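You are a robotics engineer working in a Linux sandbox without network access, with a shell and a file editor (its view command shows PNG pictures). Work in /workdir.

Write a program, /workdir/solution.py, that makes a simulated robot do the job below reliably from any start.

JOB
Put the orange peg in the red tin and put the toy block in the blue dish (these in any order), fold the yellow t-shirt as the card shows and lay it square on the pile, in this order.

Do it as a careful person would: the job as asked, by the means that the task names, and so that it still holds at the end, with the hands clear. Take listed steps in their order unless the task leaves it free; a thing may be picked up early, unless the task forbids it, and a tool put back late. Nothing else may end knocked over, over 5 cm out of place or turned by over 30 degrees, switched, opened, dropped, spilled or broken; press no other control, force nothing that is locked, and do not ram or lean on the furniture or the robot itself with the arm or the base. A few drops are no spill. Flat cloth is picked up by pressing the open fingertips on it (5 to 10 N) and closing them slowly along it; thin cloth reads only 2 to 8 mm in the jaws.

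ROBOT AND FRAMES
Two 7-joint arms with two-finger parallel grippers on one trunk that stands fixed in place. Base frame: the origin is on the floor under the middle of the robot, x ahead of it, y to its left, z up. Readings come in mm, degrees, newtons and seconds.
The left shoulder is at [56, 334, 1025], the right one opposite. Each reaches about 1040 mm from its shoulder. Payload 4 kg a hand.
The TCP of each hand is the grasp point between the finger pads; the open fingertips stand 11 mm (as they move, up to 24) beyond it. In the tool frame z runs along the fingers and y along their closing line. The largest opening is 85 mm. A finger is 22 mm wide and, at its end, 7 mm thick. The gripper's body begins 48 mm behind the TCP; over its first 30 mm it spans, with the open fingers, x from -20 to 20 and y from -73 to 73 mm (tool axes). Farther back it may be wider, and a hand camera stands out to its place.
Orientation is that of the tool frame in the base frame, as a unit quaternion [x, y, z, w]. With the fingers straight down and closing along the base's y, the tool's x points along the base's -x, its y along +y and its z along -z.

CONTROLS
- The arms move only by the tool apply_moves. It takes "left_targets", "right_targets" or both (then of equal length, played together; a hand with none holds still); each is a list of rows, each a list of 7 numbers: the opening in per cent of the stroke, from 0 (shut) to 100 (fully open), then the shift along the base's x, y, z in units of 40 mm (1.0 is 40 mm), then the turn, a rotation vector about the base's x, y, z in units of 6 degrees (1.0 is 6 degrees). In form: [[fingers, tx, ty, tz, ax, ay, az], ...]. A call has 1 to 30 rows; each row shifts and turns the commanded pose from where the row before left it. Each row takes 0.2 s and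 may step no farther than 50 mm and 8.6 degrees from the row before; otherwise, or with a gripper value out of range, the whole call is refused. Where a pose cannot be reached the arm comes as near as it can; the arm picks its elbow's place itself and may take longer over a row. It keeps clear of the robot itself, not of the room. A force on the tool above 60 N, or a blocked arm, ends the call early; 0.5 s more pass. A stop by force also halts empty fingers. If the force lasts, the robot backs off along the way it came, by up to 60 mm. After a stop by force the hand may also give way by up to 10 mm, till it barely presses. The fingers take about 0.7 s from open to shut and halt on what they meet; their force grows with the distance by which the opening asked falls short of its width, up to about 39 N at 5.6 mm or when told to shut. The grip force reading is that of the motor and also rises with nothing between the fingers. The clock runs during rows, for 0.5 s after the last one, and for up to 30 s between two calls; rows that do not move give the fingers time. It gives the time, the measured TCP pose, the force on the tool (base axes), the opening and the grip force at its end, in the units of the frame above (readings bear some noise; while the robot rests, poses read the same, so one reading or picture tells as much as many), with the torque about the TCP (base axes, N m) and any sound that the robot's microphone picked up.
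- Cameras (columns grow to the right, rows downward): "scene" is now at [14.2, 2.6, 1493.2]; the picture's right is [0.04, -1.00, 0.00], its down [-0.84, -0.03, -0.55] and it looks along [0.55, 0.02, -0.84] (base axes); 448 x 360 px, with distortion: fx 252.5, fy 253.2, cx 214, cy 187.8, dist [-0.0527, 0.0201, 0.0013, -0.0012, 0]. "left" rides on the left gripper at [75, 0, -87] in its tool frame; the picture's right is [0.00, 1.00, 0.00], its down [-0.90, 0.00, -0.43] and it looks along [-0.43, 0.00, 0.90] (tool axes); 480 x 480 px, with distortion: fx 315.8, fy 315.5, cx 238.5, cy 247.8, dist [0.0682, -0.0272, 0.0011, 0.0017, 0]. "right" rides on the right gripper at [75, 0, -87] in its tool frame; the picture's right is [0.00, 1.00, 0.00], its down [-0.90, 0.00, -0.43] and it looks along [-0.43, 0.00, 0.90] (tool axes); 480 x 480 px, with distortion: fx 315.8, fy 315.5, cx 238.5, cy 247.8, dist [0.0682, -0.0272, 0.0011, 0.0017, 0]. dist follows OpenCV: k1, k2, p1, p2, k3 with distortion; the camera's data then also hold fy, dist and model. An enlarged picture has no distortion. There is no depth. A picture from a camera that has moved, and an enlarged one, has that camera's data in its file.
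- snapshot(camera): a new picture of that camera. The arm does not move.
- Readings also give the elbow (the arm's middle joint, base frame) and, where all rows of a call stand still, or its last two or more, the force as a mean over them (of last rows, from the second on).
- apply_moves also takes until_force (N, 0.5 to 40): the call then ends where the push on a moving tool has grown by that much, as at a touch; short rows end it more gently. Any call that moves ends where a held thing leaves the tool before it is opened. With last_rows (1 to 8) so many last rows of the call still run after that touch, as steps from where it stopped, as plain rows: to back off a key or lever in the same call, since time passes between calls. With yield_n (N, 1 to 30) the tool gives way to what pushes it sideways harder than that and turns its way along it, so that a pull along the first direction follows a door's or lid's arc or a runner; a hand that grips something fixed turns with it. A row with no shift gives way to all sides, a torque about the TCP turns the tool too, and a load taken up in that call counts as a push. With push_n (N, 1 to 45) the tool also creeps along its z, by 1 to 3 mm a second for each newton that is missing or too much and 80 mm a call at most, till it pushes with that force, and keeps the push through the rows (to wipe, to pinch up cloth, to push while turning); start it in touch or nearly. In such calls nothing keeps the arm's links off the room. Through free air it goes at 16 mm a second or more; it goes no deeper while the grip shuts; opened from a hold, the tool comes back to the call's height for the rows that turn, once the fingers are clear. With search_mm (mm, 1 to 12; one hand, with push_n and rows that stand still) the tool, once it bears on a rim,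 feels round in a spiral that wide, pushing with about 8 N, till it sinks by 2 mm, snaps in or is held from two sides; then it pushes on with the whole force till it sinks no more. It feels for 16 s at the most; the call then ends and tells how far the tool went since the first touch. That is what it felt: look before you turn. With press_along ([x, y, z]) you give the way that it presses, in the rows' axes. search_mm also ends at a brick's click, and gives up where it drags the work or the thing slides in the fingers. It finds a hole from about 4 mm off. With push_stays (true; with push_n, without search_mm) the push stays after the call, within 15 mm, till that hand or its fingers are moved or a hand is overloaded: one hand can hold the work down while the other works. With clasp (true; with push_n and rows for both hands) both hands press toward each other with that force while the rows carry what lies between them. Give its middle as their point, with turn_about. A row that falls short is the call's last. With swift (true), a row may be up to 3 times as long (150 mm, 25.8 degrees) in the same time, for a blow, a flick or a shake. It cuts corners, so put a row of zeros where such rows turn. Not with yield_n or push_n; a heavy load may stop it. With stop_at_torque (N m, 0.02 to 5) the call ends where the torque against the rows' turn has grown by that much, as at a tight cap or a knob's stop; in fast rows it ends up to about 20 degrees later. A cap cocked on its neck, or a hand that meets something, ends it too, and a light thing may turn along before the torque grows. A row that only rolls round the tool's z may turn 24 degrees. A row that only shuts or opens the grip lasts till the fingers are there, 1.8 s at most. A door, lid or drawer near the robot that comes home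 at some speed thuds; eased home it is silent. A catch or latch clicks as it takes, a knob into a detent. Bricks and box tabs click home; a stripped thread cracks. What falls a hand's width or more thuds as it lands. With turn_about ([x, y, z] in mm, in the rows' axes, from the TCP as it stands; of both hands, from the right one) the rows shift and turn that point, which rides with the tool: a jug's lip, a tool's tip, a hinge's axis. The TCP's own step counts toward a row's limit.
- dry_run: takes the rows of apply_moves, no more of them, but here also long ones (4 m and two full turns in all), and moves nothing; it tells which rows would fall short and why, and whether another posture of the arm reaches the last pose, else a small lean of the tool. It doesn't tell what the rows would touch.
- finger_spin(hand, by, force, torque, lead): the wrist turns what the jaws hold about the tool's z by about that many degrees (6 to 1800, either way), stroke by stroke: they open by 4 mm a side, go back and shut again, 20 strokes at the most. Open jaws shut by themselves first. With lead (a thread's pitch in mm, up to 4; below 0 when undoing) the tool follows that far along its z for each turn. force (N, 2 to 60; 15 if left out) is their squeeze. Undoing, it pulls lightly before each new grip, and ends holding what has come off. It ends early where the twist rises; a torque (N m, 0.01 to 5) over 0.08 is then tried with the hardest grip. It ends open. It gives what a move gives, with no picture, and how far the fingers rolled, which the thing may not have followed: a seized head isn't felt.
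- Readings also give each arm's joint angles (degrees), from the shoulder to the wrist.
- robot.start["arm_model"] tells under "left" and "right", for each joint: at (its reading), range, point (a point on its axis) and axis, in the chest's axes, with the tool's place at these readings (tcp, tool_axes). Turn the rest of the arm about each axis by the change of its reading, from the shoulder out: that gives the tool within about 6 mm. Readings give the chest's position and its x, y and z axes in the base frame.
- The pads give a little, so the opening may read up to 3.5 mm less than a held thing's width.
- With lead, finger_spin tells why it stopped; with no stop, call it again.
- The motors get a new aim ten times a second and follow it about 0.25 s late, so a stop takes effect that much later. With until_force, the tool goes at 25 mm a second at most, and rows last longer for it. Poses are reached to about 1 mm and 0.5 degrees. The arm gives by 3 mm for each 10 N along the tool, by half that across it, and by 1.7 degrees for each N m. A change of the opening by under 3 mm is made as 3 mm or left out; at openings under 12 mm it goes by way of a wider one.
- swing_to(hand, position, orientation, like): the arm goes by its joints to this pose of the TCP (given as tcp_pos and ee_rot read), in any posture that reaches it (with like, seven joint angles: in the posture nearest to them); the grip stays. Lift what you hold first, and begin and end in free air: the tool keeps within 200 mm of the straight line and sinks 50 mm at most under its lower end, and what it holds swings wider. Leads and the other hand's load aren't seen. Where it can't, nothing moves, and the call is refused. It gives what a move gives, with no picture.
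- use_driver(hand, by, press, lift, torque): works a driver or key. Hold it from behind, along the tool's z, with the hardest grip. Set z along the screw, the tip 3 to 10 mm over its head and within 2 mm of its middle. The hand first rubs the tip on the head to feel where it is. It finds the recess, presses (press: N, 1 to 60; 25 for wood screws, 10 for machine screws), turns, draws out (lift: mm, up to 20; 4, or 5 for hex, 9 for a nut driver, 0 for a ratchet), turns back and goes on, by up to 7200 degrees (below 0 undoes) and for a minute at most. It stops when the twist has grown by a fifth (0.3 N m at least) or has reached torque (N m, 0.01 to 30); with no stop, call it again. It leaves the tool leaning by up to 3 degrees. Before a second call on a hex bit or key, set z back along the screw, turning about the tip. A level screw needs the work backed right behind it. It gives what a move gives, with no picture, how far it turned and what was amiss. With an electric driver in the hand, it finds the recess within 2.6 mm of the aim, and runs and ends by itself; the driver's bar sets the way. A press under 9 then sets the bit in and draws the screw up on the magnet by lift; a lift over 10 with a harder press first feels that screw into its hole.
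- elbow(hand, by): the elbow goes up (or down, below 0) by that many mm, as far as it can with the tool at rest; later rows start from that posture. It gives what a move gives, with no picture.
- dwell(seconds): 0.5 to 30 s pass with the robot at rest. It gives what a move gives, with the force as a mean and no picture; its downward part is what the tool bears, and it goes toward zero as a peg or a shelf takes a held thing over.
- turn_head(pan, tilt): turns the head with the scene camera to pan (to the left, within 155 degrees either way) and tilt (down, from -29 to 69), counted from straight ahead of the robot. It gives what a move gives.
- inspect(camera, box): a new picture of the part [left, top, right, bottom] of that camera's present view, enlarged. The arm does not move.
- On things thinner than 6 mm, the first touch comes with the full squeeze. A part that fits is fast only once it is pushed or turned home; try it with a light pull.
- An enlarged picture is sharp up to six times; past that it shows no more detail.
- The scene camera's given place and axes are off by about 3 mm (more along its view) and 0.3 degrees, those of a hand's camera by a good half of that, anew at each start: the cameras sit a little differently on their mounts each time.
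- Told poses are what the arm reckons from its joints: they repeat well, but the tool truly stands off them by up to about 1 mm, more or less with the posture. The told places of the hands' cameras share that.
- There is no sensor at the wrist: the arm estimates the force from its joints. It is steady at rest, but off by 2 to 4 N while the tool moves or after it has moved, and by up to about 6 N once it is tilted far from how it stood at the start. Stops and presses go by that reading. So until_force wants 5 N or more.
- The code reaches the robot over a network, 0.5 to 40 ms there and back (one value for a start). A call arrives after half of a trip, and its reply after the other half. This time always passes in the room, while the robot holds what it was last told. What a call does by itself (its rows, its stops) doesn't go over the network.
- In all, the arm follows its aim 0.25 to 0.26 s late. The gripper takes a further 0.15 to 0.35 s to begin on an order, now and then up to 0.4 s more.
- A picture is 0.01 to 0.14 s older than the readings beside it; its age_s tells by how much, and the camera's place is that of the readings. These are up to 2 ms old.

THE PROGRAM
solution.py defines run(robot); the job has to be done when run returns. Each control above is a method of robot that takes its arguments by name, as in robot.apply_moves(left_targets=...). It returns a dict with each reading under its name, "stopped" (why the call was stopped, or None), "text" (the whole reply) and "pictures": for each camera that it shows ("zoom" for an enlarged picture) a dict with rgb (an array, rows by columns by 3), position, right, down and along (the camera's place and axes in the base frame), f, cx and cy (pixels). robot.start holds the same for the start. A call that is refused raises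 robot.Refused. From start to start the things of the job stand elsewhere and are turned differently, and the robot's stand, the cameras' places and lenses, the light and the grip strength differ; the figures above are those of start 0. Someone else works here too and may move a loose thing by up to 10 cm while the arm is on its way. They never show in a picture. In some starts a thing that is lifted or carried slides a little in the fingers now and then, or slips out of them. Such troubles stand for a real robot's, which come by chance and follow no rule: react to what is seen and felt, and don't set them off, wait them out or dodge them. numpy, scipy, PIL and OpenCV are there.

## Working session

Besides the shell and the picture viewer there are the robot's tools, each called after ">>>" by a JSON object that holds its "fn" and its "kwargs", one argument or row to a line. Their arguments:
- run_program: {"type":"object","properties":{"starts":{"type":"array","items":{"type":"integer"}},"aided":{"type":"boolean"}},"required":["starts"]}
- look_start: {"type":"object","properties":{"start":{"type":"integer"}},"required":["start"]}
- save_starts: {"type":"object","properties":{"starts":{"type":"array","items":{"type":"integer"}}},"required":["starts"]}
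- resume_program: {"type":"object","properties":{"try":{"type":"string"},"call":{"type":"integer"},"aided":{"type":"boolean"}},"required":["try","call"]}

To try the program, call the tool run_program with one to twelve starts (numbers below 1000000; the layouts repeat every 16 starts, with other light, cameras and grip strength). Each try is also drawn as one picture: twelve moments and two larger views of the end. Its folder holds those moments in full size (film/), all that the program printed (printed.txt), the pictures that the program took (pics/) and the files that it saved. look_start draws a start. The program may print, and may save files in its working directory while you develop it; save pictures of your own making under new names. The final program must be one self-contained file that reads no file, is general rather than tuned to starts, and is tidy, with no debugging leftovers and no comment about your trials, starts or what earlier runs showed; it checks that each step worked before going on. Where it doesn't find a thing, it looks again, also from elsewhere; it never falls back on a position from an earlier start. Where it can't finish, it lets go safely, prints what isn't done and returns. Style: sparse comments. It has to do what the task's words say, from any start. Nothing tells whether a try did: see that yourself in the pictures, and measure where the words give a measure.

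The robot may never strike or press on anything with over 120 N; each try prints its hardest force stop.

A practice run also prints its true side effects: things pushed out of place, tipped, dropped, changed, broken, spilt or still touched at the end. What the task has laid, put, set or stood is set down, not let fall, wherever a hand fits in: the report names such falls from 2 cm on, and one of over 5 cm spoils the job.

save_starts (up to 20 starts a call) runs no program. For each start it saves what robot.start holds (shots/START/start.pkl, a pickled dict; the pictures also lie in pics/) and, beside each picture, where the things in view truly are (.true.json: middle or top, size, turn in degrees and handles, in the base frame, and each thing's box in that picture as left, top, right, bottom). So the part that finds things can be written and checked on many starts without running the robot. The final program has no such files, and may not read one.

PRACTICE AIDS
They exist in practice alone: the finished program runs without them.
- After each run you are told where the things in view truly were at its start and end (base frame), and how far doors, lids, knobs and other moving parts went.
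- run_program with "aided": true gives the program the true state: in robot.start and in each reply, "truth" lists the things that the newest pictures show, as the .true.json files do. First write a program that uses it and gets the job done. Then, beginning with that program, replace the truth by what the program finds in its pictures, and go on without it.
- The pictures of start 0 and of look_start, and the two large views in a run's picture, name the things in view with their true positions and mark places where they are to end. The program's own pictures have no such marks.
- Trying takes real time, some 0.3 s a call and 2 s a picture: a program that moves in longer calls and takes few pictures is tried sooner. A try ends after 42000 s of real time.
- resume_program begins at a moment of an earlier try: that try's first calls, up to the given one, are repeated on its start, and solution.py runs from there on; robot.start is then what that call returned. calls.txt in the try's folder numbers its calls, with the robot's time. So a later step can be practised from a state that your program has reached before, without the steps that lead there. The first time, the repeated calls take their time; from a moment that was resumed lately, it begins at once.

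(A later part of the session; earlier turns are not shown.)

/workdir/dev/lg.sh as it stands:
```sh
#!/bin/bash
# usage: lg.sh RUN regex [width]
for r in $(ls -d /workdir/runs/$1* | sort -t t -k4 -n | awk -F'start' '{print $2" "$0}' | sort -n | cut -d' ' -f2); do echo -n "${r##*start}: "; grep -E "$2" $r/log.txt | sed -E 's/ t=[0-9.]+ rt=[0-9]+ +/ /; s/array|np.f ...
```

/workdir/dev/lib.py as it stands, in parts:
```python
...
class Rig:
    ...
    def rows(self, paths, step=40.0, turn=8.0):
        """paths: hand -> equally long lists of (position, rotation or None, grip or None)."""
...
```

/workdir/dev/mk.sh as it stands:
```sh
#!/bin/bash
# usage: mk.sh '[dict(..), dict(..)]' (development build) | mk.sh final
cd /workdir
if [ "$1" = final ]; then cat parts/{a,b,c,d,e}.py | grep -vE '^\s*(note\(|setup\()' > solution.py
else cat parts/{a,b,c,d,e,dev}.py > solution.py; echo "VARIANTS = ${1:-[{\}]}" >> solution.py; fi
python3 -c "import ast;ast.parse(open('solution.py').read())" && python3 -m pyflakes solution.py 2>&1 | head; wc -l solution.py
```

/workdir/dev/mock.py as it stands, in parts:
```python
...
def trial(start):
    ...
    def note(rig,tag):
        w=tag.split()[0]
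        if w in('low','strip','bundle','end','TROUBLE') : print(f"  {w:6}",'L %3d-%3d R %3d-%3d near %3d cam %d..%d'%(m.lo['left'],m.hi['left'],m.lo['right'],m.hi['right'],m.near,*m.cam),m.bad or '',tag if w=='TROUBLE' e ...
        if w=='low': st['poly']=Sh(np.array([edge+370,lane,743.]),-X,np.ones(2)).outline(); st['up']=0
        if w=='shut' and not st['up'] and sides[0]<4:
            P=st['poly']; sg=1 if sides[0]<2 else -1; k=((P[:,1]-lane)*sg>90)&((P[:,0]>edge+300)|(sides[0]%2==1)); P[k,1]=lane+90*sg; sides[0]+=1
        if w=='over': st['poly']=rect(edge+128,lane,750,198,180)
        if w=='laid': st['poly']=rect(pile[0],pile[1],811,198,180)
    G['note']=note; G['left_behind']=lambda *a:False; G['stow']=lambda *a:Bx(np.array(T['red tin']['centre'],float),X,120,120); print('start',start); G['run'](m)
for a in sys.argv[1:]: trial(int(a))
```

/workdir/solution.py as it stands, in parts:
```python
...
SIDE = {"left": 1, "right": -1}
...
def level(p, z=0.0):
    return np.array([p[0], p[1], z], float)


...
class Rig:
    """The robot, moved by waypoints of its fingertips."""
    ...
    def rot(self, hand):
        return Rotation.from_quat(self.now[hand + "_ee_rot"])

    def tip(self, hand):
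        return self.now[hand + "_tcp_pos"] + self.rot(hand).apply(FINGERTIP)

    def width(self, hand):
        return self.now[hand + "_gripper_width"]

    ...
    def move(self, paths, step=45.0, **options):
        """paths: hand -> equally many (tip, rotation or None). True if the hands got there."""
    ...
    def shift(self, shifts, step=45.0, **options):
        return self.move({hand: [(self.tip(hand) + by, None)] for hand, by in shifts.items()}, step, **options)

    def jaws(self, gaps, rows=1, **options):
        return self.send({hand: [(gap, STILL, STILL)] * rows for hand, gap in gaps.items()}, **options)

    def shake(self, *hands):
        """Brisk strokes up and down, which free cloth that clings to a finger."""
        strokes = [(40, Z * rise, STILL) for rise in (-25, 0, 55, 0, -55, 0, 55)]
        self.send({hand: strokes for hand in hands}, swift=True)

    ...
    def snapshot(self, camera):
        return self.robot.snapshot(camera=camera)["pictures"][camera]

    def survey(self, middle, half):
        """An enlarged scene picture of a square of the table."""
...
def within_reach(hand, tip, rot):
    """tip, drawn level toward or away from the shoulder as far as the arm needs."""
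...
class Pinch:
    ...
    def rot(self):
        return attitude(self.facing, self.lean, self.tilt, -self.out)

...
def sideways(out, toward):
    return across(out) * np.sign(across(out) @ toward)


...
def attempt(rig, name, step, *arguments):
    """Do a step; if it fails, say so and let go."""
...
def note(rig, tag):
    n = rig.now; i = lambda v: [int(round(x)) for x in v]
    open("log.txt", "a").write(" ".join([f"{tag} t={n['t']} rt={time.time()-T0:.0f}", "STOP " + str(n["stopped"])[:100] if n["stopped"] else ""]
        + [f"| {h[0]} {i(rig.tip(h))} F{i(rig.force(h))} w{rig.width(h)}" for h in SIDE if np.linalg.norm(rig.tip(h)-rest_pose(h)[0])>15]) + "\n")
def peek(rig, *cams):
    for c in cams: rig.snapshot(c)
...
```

```bash
cd /workdir; sed -i "s/G\['left_behind'\]/G['layer_dropped']/; s/        start=S$/        start=S; Refused=KeyboardInterrupt/" dev/mock.py; dev/mk.sh '[dict(TOP_SLANT=3, TOP_WIDER=3)]' | tail -1; python3 dev/mock.py 3 9 2>&1 | cut -c1-220; cat > dev/rep.sh <<'E'
#!/bin/bash
cd /workdir; dev/lg.sh $1 '^variant|^strip|^bundle|^behind|MISS|NOT|BACK|AGAIN|TROUBLE|!!|^q ' ${2:-300} x | sed -E 's/(strip|bundle) [^;]*, ([0-9]+)\.[0-9]* ?, ([0-9]+)\.[0-9]* ;/\1 \2x\3;/g; s/variant /v/' > /tmp/l.txt
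python3 dev/grid.py $1 right -4 12 130 0.15,0.05,0.85,0.7; cp /tmp/a.png /tmp/b.png; python3 dev/fin.py $1 | sed -E 's/^[^ ]*start//; s/out near.far.right.left//; s/ pile.*//' > /tmp/f.txt; paste -d' ' /tmp/l.txt <(cut -d' ' -f2- /tmp/f.txt); python3 -c "
import cv2,numpy as np
cv2.imwrite('/tmp/a.png',np.vstack([cv2.imread('/tmp/a.png'),cv2.imread('/tmp/b.png')]))"
E
chmod +x dev/rep.sh; dev/mk.sh '[dict(), dict(TOP_SLANT=3, TOP_WIDER=3, TOP_APART=92, LAY_SLANT=8)]' | tail -1
```

```text
1116 solution.py
start 3
  low    L 356-710 R 364-710 near 156 cam -180..0  
  strip  L 316-719 R 331-717 near 156 cam -92..27 {'left/shake<let_go<fold_side': 719, 'left/<genexpr><move<go': 716, 'right/shake<let_go<fold_side': 717} 
  bundle L 420-699 R 459-703 near 135 cam -115..0  
  TROUBLE L 378-711 R 330-620 near  91 cam -103..0  TROUBLE folding the t-shirt on to the pile: the t-shirt does not lie front up on the pile
Not done: folding the t-shirt on to the pile (the t-shirt does not lie front up on the pile).
start 9
  low    L 330-707 R 311-704 near 155 cam -180..180  
  strip  L 287-717 R 270-716 near 155 cam -92..28 {'right/<genexpr><move<let_go': 273, 'right/shake<let_go<turn_face_down': 270, 'left/shake<let_go<fold_side': 717, 'left/<genexpr><move<go': 715, 'right/shake<let_go<fold
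  bundle L 368-684 R 373-684 near 133 cam -105..0  
  TROUBLE L 335-720 R 294-624 near  91 cam -103..0 {'left/<genexpr><move<let_go': 716, 'left/shake<let_go<turn_on_to_pile': 720} TROUBLE folding the t-shirt on to the pile: the t-shirt does not lie front up on the pile
Not done: folding the t-shirt on to the pile (the t-shirt does not lie front up on the pile).
1116 solution.py
```

>>> {"fn": "run_program", "kwargs": {
  "starts": [18,19,20,21,22,23,24,25,26,27,28,29]
}}

```text
start 18: the program ran to its end; ended at 300 s after 187 calls; force stops 0; side effects: none; picture: runs/027_start18/film.png
truly, at the start (base frame, mm): orange peg middle [471.0, 388.0, 748.0], turned 29.0 degrees; red tin top [655.0, 385.0, 744.0], turned -90.0 degrees; toy block middle [770.0, -219.0, 756.0], turned -109.0 degrees; blue dish top [695.0, -370.0, 744.0], turned -90.0 degrees; yellow t-shirt middle [641.0, 57.0, 742.0], its own corners (two of the hem, then the upper outer ends) [[442.0, 215.0, 742.0], [430.0, -85.0, 742.0], [732.0, -177.0, 743.0], [751.0, 283.0, 743.0]], the middle of its top edge [821.0, 49.0, 742.0], 100% lying open; folded green t-shirt middle [530.0, -330.0, 791.0], turned -90.0 degrees; folded cream t-shirt middle [532.0, -325.0, 770.0], turned -89.0 degrees; folded blue t-shirt middle [527.0, -331.0, 750.0], turned -91.0 degrees; red tin middle [655.0, 385.0, 760.0], turned -90.0 degrees; blue dish middle [695.0, -370.0, 750.0], turned -90.0 degrees
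truly, at the end (base frame, mm): orange peg middle [659.0, 382.0, 752.0], turned 8.0 degrees; red tin top [655.0, 385.0, 744.0], turned -90.0 degrees; toy block middle [695.0, -371.0, 760.0], turned -93.0 degrees; blue dish top [695.0, -370.0, 744.0], turned -90.0 degrees; yellow t-shirt middle [525.0, -329.0, 814.0], its own corners (two of the hem, then the upper outer ends) [[616.0, -311.0, 813.0], [608.0, -373.0, 810.0], [532.0, -265.0, 810.0], [528.0, -378.0, 816.0]], the middle of its top edge [619.0, -339.0, 816.0], 26% lying open; folded green t-shirt middle [530.0, -330.0, 791.0], turned -90.0 degrees; folded cream t-shirt middle [532.0, -325.0, 770.0], turned -89.0 degrees; folded blue t-shirt middle [527.0, -331.0, 750.0], turned -91.0 degrees; red tin middle [655.0, 385.0, 760.0], turned -90.0 degrees; blue dish middle [695.0, -370.0, 750.0], turned -90.0 degrees

start 19: the program ran to its end; ended at 307 s after 187 calls; force stops 0; side effects: none; picture: runs/027_start19/film.png
truly, at the start (base frame, mm): orange peg middle [500.0, 358.0, 748.0], turned 108.0 degrees; red tin top [705.0, 385.0, 744.0], turned -90.0 degrees; toy block middle [663.0, -162.0, 756.0], turned 6.0 degrees; yellow t-shirt middle [688.0, 54.0, 742.0], its own corners (two of the hem, then the upper outer ends) [[482.0, 203.0, 742.0], [484.0, -98.0, 743.0], [790.0, -175.0, 743.0], [787.0, 285.0, 743.0]], the middle of its top edge [868.0, 55.0, 742.0], 100% lying open; folded green t-shirt middle [581.0, -330.0, 791.0], turned -90.0 degrees; folded cream t-shirt middle [582.0, -325.0, 770.0], turned -89.0 degrees; folded blue t-shirt middle [577.0, -331.0, 750.0], turned -91.0 degrees; red tin middle [705.0, 385.0, 760.0], turned -90.0 degrees; blue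 dish middle [745.0, -370.0, 750.0], turned -90.0 degrees
truly, at the end (base frame, mm): orange peg middle [706.0, 383.0, 752.0], turned -171.0 degrees; red tin top [705.0, 385.0, 744.0], turned -90.0 degrees; toy block middle [744.0, -372.0, 760.0], turned 87.0 degrees; blue dish top [745.0, -370.0, 744.0], turned -90.0 degrees; yellow t-shirt middle [563.0, -341.0, 814.0], its own corners (two of the hem, then the upper outer ends) [[646.0, -318.0, 820.0], [627.0, -384.0, 808.0], [567.0, -289.0, 821.0], [559.0, -399.0, 817.0]], the middle of its top edge [638.0, -338.0, 834.0], 27% lying open; folded green t-shirt middle [581.0, -330.0, 791.0], turned -90.0 degrees; folded cream t-shirt middle [582.0, -325.0, 770.0], turned -89.0 degrees; folded blue t-shirt middle [577.0, -331.0, 750.0], turned -91.0 degrees; red tin middle [705.0, 385.0, 760.0], turned -90.0 degrees; blue dish middle [745.0, -370.0, 750.0], turned -90.0 degrees

start 20: the program ran to its end; ended at 291 s after 187 calls; force stops 0; side effects: none; picture: runs/027_start20/film.png
truly, at the start (base frame, mm): orange peg middle [518.0, 287.0, 748.0], turned 12.0 degrees; red tin top [655.0, 385.0, 744.0], turned -90.0 degrees; toy block middle [693.0, -256.0, 756.0], turned 173.0 degrees; blue dish top [695.0, -370.0, 744.0], turned -90.0 degrees; yellow t-shirt middle [616.0, 59.0, 742.0], its own corners (two of the hem, then the upper outer ends) [[406.0, 202.0, 742.0], [416.0, -99.0, 742.0], [725.0, -167.0, 743.0], [709.0, 293.0, 743.0]], the middle of its top edge [796.0, 65.0, 742.0], 100% lying open; folded green t-shirt middle [530.0, -330.0, 791.0], turned -90.0 degrees; folded cream t-shirt middle [532.0, -325.0, 770.0], turned -89.0 degrees; folded blue t-shirt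 middle [527.0, -331.0, 750.0], turned -91.0 degrees; red tin middle [655.0, 385.0, 760.0], turned -90.0 degrees; blue dish middle [695.0, -370.0, 750.0], turned -90.0 degrees
truly, at the end (base frame, mm): orange peg middle [659.0, 382.0, 752.0], turned 8.0 degrees; red tin top [655.0, 385.0, 744.0], turned -90.0 degrees; toy block middle [692.0, -370.0, 760.0], turned 87.0 degrees; blue dish top [695.0, -370.0, 744.0], turned -90.0 degrees; yellow t-shirt middle [508.0, -328.0, 815.0], its own corners (two of the hem, then the upper outer ends) [[588.0, -312.0, 811.0], [582.0, -369.0, 816.0], [510.0, -288.0, 809.0], [511.0, -379.0, 831.0]], the middle of its top edge [597.0, -330.0, 811.0], 25% lying open; folded green t-shirt middle [530.0, -330.0, 791.0], turned -90.0 degrees; folded cream t-shirt middle [532.0, -325.0, 770.0], turned -89.0 degrees; folded blue t-shirt middle [527.0, -331.0, 750.0], turned -91.0 degrees; red tin middle [655.0, 385.0, 760.0], turned -90.0 degrees; blue dish middle [695.0, -370.0, 750.0], turned -90.0 degrees

start 21: the program ran to its end; ended at 295 s after 187 calls; force stops 0; side effects: none; picture: runs/027_start21/film.png
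truly, at the start (base frame, mm): orange peg middle [545.0, 478.0, 748.0], turned -103.0 degrees; red tin top [655.0, 385.0, 744.0], turned -90.0 degrees; toy block middle [713.0, -223.0, 756.0], turned 2.0 degrees; blue dish top [695.0, -370.0, 744.0], turned -90.0 degrees; yellow t-shirt middle [629.0, 51.0, 742.0], its own corners (two of the hem, then the upper outer ends) [[437.0, 217.0, 742.0], [412.0, -83.0, 742.0], [711.0, -187.0, 743.0], [748.0, 272.0, 743.0]], the middle of its top edge [808.0, 36.0, 742.0], 100% lying open; red tin middle [655.0, 385.0, 760.0], turned -90.0 degrees; folded green t-shirt middle [531.0, -330.0, 791.0], turned -90.0 degrees; folded cream t-shirt middle [532.0, -325.0, 770.0], turned -89.0 degrees; folded blue t-shirt middle [527.0, -331.0, 750.0], turned -91.0 degrees
truly, at the end (base frame, mm): orange peg middle [661.0, 384.0, 752.0], turned 180.0 degrees; red tin top [655.0, 385.0, 744.0], turned -90.0 degrees; toy block middle [695.0, -369.0, 760.0], turned -4.0 degrees; blue dish top [695.0, -370.0, 744.0], turned -90.0 degrees; yellow t-shirt middle [526.0, -330.0, 818.0], its own corners (two of the hem, then the upper outer ends) [[613.0, -316.0, 816.0], [600.0, -347.0, 812.0], [537.0, -263.0, 813.0], [513.0, -368.0, 819.0]], the middle of its top edge [615.0, -326.0, 820.0], 23% lying open; folded green t-shirt middle [531.0, -330.0, 791.0], turned -90.0 degrees; folded cream t-shirt middle [532.0, -325.0, 770.0], turned -89.0 degrees; folded blue t-shirt middle [527.0, -331.0, 750.0], turned -91.0 degrees; red tin middle [655.0, 385.0, 760.0], turned -90.0 degrees; blue dish middle [695.0, -370.0, 750.0], turned -90.0 degrees

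start 22: the program ran to its end; ended at 316 s after 202 calls; force stops 0; side effects: none; picture: runs/027_start22/film.png
truly, at the start (base frame, mm): orange peg middle [560.0, 444.0, 748.0], turned 9.0 degrees; red tin top [655.0, 335.0, 744.0], turned -90.0 degrees; toy block middle [776.0, -267.0, 756.0], turned 148.0 degrees; blue dish top [695.0, -420.0, 744.0], turned -90.0 degrees; yellow t-shirt middle [625.0, -10.0, 742.0], its own corners (two of the hem, then the upper outer ends) [[420.0, 141.0, 742.0], [420.0, -161.0, 743.0], [726.0, -240.0, 743.0], [726.0, 220.0, 743.0]], the middle of its top edge [805.0, -10.0, 742.0], 100% lying open; red tin middle [655.0, 335.0, 760.0], turned -90.0 degrees; folded green t-shirt middle [531.0, -380.0, 791.0], turned -90.0 degrees; folded cream t-shirt middle [532.0, -375.0, 770.0], turned -89.0 degrees; folded blue t-shirt middle [527.0, -381.0, 750.0], turned -91.0 degrees; blue dish middle [695.0, -420.0, 750.0], turned -90.0 degrees
truly, at the end (base frame, mm): orange peg middle [657.0, 333.0, 752.0], turned 5.0 degrees; red tin top [655.0, 335.0, 744.0], turned -90.0 degrees; toy block middle [696.0, -420.0, 760.0], turned 172.0 degrees; blue dish top [695.0, -420.0, 744.0], turned -90.0 degrees; yellow t-shirt middle [530.0, -368.0, 816.0], its own corners (two of the hem, then the upper outer ends) [[610.0, -380.0, 809.0], [606.0, -413.0, 810.0], [556.0, -321.0, 814.0], [524.0, -426.0, 817.0]], the middle of its top edge [622.0, -367.0, 811.0], 25% lying open; folded green t-shirt middle [531.0, -380.0, 791.0], turned -90.0 degrees; folded cream t-shirt middle [532.0, -375.0, 770.0], turned -89.0 degrees; folded blue t-shirt middle [527.0, -381.0, 750.0], turned -91.0 degrees; blue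 dish middle [695.0, -420.0, 750.0], turned -90.0 degrees; red tin middle [655.0, 335.0, 760.0], turned -90.0 degrees

start 23: the program ran to its end; ended at 297 s after 187 calls; force stops 0; side effects: none; picture: runs/027_start23/film.png
truly, at the start (base frame, mm): orange peg middle [493.0, 303.0, 748.0], turned -118.0 degrees; red tin top [614.0, 363.0, 744.0], turned 75.0 degrees; toy block middle [586.0, -161.0, 756.0], turned 158.0 degrees; blue dish top [695.0, -370.0, 744.0], turned -90.0 degrees; yellow t-shirt middle [625.0, 40.0, 742.0], its own corners (two of the hem, then the upper outer ends) [[420.0, 191.0, 742.0], [420.0, -111.0, 743.0], [726.0, -190.0, 743.0], [726.0, 270.0, 743.0]], the middle of its top edge [805.0, 40.0, 742.0], 100% lying open; red tin middle [614.0, 363.0, 760.0], turned 75.0 degrees; folded green t-shirt middle [530.0, -330.0, 791.0], turned -90.0 degrees; folded cream t-shirt middle [532.0, -325.0, 770.0], turned -89.0 degrees; folded blue t-shirt middle [527.0, -331.0, 750.0], turned -91.0 degrees; blue dish middle [695.0, -370.0, 750.0], turned -90.0 degrees
truly, at the end (base frame, mm): orange peg middle [618.0, 362.0, 752.0], turned 179.0 degrees; red tin top [614.0, 363.0, 744.0], turned 75.0 degrees; toy block middle [694.0, -369.0, 760.0], turned 87.0 degrees; blue dish top [695.0, -370.0, 744.0], turned -90.0 degrees; yellow t-shirt middle [514.0, -333.0, 815.0], its own corners (two of the hem, then the upper outer ends) [[600.0, -313.0, 813.0], [574.0, -363.0, 819.0], [512.0, -272.0, 812.0], [529.0, -385.0, 817.0]], the middle of its top edge [599.0, -334.0, 824.0], 26% lying open; folded green t-shirt middle [530.0, -330.0, 791.0], turned -90.0 degrees; folded cream t-shirt middle [532.0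, -325.0, 770.0], turned -89.0 degrees; folded blue t-shirt middle [527.0, -331.0, 750.0], turned -91.0 degrees; red tin middle [614.0, 363.0, 760.0], turned 75.0 degrees; blue dish middle [695.0, -370.0, 750.0], turned -90.0 degrees

start 24: the program ran to its end; ended at 294 s after 187 calls; force stops 0; side effects: none; picture: runs/027_start24/film.png
truly, at the start (base frame, mm): orange peg middle [476.0, 276.0, 748.0], turned -175.0 degrees; red tin top [655.0, 335.0, 744.0], turned -90.0 degrees; toy block middle [749.0, -312.0, 756.0], turned 1.0 degrees; blue dish top [695.0, -420.0, 744.0], turned -90.0 degrees; yellow t-shirt middle [625.0, -10.0, 742.0], its own corners (two of the hem, then the upper outer ends) [[420.0, 141.0, 742.0], [420.0, -161.0, 743.0], [726.0, -240.0, 743.0], [726.0, 220.0, 743.0]], the middle of its top edge [805.0, -10.0, 742.0], 100% lying open; folded green t-shirt middle [530.0, -380.0, 791.0], turned -90.0 degrees; folded cream t-shirt middle [532.0, -375.0, 770.0], turned -89.0 degrees; folded blue t-shirt middle [527.0, -381.0, 750.0], turned -91.0 degrees; blue dish middle [695.0, -420.0, 750.0], turned -90.0 degrees; red tin middle [655.0, 335.0, 760.0], turned -90.0 degrees
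truly, at the end (base frame, mm): orange peg middle [660.0, 332.0, 752.0], turned -175.0 degrees; red tin top [655.0, 335.0, 744.0], turned -90.0 degrees; toy block middle [696.0, -420.0, 760.0], turned 82.0 degrees; blue dish top [695.0, -420.0, 744.0], turned -90.0 degrees; yellow t-shirt middle [509.0, -388.0, 817.0], its own corners (two of the hem, then the upper outer ends) [[597.0, -398.0, 813.0], [584.0, -430.0, 811.0], [513.0, -350.0, 811.0], [515.0, -426.0, 820.0]], the middle of its top edge [591.0, -380.0, 817.0], 26% lying open; folded green t-shirt middle [530.0, -380.0, 791.0], turned -90.0 degrees; folded cream t-shirt middle [532.0, -375.0, 770.0], turned -89.0 degrees; folded blue t-shirt middle [527.0, -381.0, 750.0], turned -91.0 degrees; blue dish middle [695.0, -420.0, 750.0], turned -90.0 degrees; red tin middle [655.0, 335.0, 760.0], turned -90.0 degrees

start 25: the program ran to its end; ended at 291 s after 187 calls; force stops 0; side effects: none; picture: runs/027_start25/film.png
truly, at the start (base frame, mm): orange peg middle [451.0, 206.0, 748.0], turned -103.0 degrees; red tin top [655.0, 285.0, 744.0], turned -90.0 degrees; toy block middle [728.0, -354.0, 756.0], turned 131.0 degrees; blue dish top [695.0, -470.0, 744.0], turned -90.0 degrees; yellow t-shirt middle [626.0, -39.0, 742.0], its own corners (two of the hem, then the upper outer ends) [[418.0, 107.0, 742.0], [424.0, -194.0, 742.0], [732.0, -267.0, 743.0], [722.0, 193.0, 743.0]], the middle of its top edge [806.0, -35.0, 742.0], 100% lying open; red tin middle [655.0, 285.0, 760.0], turned -90.0 degrees; folded green t-shirt middle [530.0, -430.0, 791.0], turned -90.0 degrees; folded cream t-shirt middle [532.0, -425.0, 770.0], turned -89.0 degrees; folded blue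 t-shirt middle [527.0, -431.0, 750.0], turned -91.0 degrees
truly, at the end (base frame, mm): orange peg middle [658.0, 286.0, 752.0], turned 172.0 degrees; red tin top [655.0, 285.0, 744.0], turned -90.0 degrees; toy block middle [694.0, -469.0, 760.0], turned 78.0 degrees; blue dish top [695.0, -470.0, 744.0], turned -90.0 degrees; yellow t-shirt middle [518.0, -451.0, 816.0], its own corners (two of the hem, then the upper outer ends) [[587.0, -447.0, 812.0], [601.0, -472.0, 812.0], [533.0, -410.0, 816.0], [529.0, -485.0, 814.0]], the middle of its top edge [604.0, -448.0, 818.0], 26% lying open; folded green t-shirt middle [530.0, -430.0, 791.0], turned -90.0 degrees; folded cream t-shirt middle [532.0, -425.0, 770.0], turned -89.0 degrees; folded blue t-shirt middle [527.0, -431.0, 750.0], turned -91.0 degrees; blue dish middle [695.0, -470.0, 750.0], turned -90.0 degrees; red tin middle [655.0, 285.0, 760.0], turned -90.0 degrees

start 26: the program ran to its end; ended at 299 s after 187 calls; force stops 0; side effects: none; picture: runs/027_start26/film.png
truly, at the start (base frame, mm): orange peg middle [478.0, 402.0, 748.0], turned 177.0 degrees; red tin top [655.0, 285.0, 744.0], turned -90.0 degrees; toy block middle [766.0, -326.0, 756.0], turned 104.0 degrees; blue dish top [695.0, -470.0, 744.0], turned -90.0 degrees; yellow t-shirt middle [639.0, -38.0, 742.0], its own corners (two of the hem, then the upper outer ends) [[437.0, 116.0, 742.0], [431.0, -185.0, 742.0], [735.0, -270.0, 743.0], [744.0, 190.0, 743.0]], the middle of its top edge [819.0, -42.0, 742.0], 100% lying open; red tin middle [655.0, 285.0, 760.0], turned -90.0 degrees; folded green t-shirt middle [530.0, -430.0, 791.0], turned -90.0 degrees; folded cream t-shirt middle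 [532.0, -425.0, 770.0], turned -89.0 degrees; folded blue t-shirt middle [527.0, -431.0, 750.0], turned -91.0 degrees; blue dish middle [695.0, -470.0, 750.0], turned -90.0 degrees
truly, at the end (base frame, mm): orange peg middle [664.0, 284.0, 752.0], turned 171.0 degrees; red tin top [655.0, 285.0, 744.0], turned -90.0 degrees; toy block middle [696.0, -471.0, 760.0], turned -13.0 degrees; blue dish top [695.0, -470.0, 744.0], turned -90.0 degrees; yellow t-shirt middle [512.0, -434.0, 817.0], its own corners (two of the hem, then the upper outer ends) [[595.0, -426.0, 822.0], [586.0, -479.0, 813.0], [523.0, -392.0, 818.0], [517.0, -474.0, 817.0]], the middle of its top edge [592.0, -435.0, 822.0], 24% lying open; folded green t-shirt middle [530.0, -430.0, 791.0], turned -90.0 degrees; folded cream t-shirt middle [532.0, -425.0, 770.0], turned -89.0 degrees; folded blue t-shirt middle [527.0, -431.0, 750.0], turned -91.0 degrees; blue dish middle [695.0, -470.0, 750.0], turned -90.0 degrees; red tin middle [655.0, 285.0, 760.0], turned -90.0 degrees

start 27: the program ran to its end; ended at 288 s after 187 calls; force stops 0; side effects: none; picture: runs/027_start27/film.png
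truly, at the start (base frame, mm): orange peg middle [473.0, 322.0, 748.0], turned -24.0 degrees; red tin top [655.0, 385.0, 744.0], turned -90.0 degrees; toy block middle [561.0, -155.0, 756.0], turned -71.0 degrees; blue dish top [770.0, -289.0, 744.0], turned 100.0 degrees; yellow t-shirt middle [625.0, 40.0, 742.0], its own corners (two of the hem, then the upper outer ends) [[420.0, 191.0, 742.0], [420.0, -111.0, 743.0], [726.0, -190.0, 743.0], [726.0, 270.0, 743.0]], the middle of its top edge [805.0, 40.0, 742.0], 100% lying open; folded green t-shirt middle [530.0, -330.0, 791.0], turned -90.0 degrees; folded cream t-shirt middle [532.0, -325.0, 770.0], turned -89.0 degrees; red tin middle [655.0, 385.0, 760.0], turned -90.0 degrees; folded blue t-shirt middle [527.0, -331.0, 750.0], turned -91.0 degrees; blue dish middle [770.0, -289.0, 750.0], turned 100.0 degrees
truly, at the end (base frame, mm): orange peg middle [656.0, 384.0, 752.0], turned 8.0 degrees; red tin top [655.0, 385.0, 744.0], turned -90.0 degrees; toy block middle [770.0, -289.0, 760.0], turned -86.0 degrees; blue dish top [770.0, -289.0, 744.0], turned 100.0 degrees; yellow t-shirt middle [522.0, -329.0, 815.0], its own corners (two of the hem, then the upper outer ends) [[603.0, -314.0, 814.0], [591.0, -373.0, 814.0], [520.0, -282.0, 810.0], [533.0, -383.0, 828.0]], the middle of its top edge [607.0, -333.0, 816.0], 26% lying open; folded green t-shirt middle [531.0, -330.0, 791.0], turned -90.0 degrees; folded cream t-shirt middle [532.0, -325.0, 770.0], turned -89.0 degrees; folded blue t-shirt middle [527.0, -331.0, 750.0], turned -91.0 degrees; red tin middle [655.0, 385.0, 760.0], turned -90.0 degrees

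start 28: the program ran to its end; ended at 307 s after 187 calls; force stops 0; side effects: none; picture: runs/027_start28/film.png
truly, at the start (base frame, mm): orange peg middle [522.0, 347.0, 748.0], turned -69.0 degrees; red tin top [655.0, 385.0, 744.0], turned -90.0 degrees; toy block middle [722.0, -219.0, 756.0], turned 92.0 degrees; blue dish top [744.0, -325.0, 744.0], turned -180.0 degrees; yellow t-shirt middle [624.0, 67.0, 742.0], its own corners (two of the hem, then the upper outer ends) [[416.0, 213.0, 742.0], [422.0, -88.0, 742.0], [730.0, -161.0, 743.0], [720.0, 299.0, 743.0]], the middle of its top edge [804.0, 71.0, 742.0], 100% lying open; red tin middle [655.0, 385.0, 760.0], turned -90.0 degrees; folded green t-shirt middle [546.0, -338.0, 791.0], turned -86.0 degrees; folded cream t-shirt middle [546.0, -330.0, 770.0], turned -85.0 degrees; folded blue t-shirt middle [542.0, -338.0, 750.0], turned -87.0 degrees
truly, at the end (base frame, mm): orange peg middle [654.0, 384.0, 752.0], turned 0.0 degrees; red tin top [655.0, 385.0, 744.0], turned -90.0 degrees; toy block middle [740.0, -326.0, 760.0], turned -179.0 degrees; blue dish top [744.0, -325.0, 744.0], turned -180.0 degrees; yellow t-shirt middle [569.0, -318.0, 812.0], its own corners (two of the hem, then the upper outer ends) [[645.0, -306.0, 809.0], [665.0, -350.0, 800.0], [580.0, -265.0, 812.0], [584.0, -360.0, 817.0]], the middle of its top edge [656.0, -328.0, 808.0], 26% lying open; folded green t-shirt middle [546.0, -338.0, 791.0], turned -86.0 degrees; folded cream t-shirt middle [546.0, -330.0, 770.0], turned -85.0 degrees; folded blue t-shirt middle [542.0, -338.0, 750.0], turned -87.0 degrees; red tin middle [655.0, 385.0, 760.0], turned -90.0 degrees
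Not done: folding the t-shirt on to the pile (the t-shirt lies on the pile, but its size or an edge is 39 mm off).

start 29: the program ran to its end; ended at 304 s after 189 calls; force stops 0; side effects: none; picture: runs/027_start29/film.png
truly, at the start (base frame, mm): orange peg middle [599.0, 328.0, 748.0], turned 24.0 degrees; red tin top [568.0, 482.0, 744.0], turned -106.0 degrees; toy block middle [725.0, -206.0, 756.0], turned 108.0 degrees; blue dish top [695.0, -320.0, 744.0], turned -90.0 degrees; yellow t-shirt middle [625.0, 90.0, 742.0], its own corners (two of the hem, then the upper outer ends) [[420.0, 241.0, 742.0], [420.0, -61.0, 743.0], [726.0, -140.0, 743.0], [726.0, 320.0, 743.0]], the middle of its top edge [805.0, 90.0, 742.0], 100% lying open; red tin middle [568.0, 482.0, 760.0], turned -106.0 degrees; folded green t-shirt middle [530.0, -280.0, 791.0], turned -90.0 degrees; folded cream t-shirt middle [532.0, -275.0, 770.0], turned -89.0 degrees; folded blue t-shirt middle [527.0, -281.0, 750.0], turned -91.0 degrees
truly, at the end (base frame, mm): orange peg middle [572.0, 480.0, 752.0], turned 16.0 degrees; red tin top [568.0, 482.0, 744.0], turned -106.0 degrees; toy block middle [692.0, -322.0, 760.0], turned -179.0 degrees; blue dish top [695.0, -320.0, 744.0], turned -90.0 degrees; yellow t-shirt middle [531.0, -268.0, 814.0], its own corners (two of the hem, then the upper outer ends) [[615.0, -263.0, 810.0], [607.0, -285.0, 810.0], [555.0, -228.0, 810.0], [537.0, -314.0, 817.0]], the middle of its top edge [626.0, -269.0, 809.0], 25% lying open; red tin middle [568.0, 482.0, 760.0], turned -106.0 degrees; folded green t-shirt middle [530.0, -280.0, 791.0], turned -90.0 degrees; folded cream t-shirt middle [532.0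, -275.0, 770.0], turned -89.0 degrees; folded blue t-shirt middle [527.0, -281.0, 750.0], turned -91.0 degrees; blue dish middle [695.0, -320.0, 750.0], turned -90.0 degrees
```

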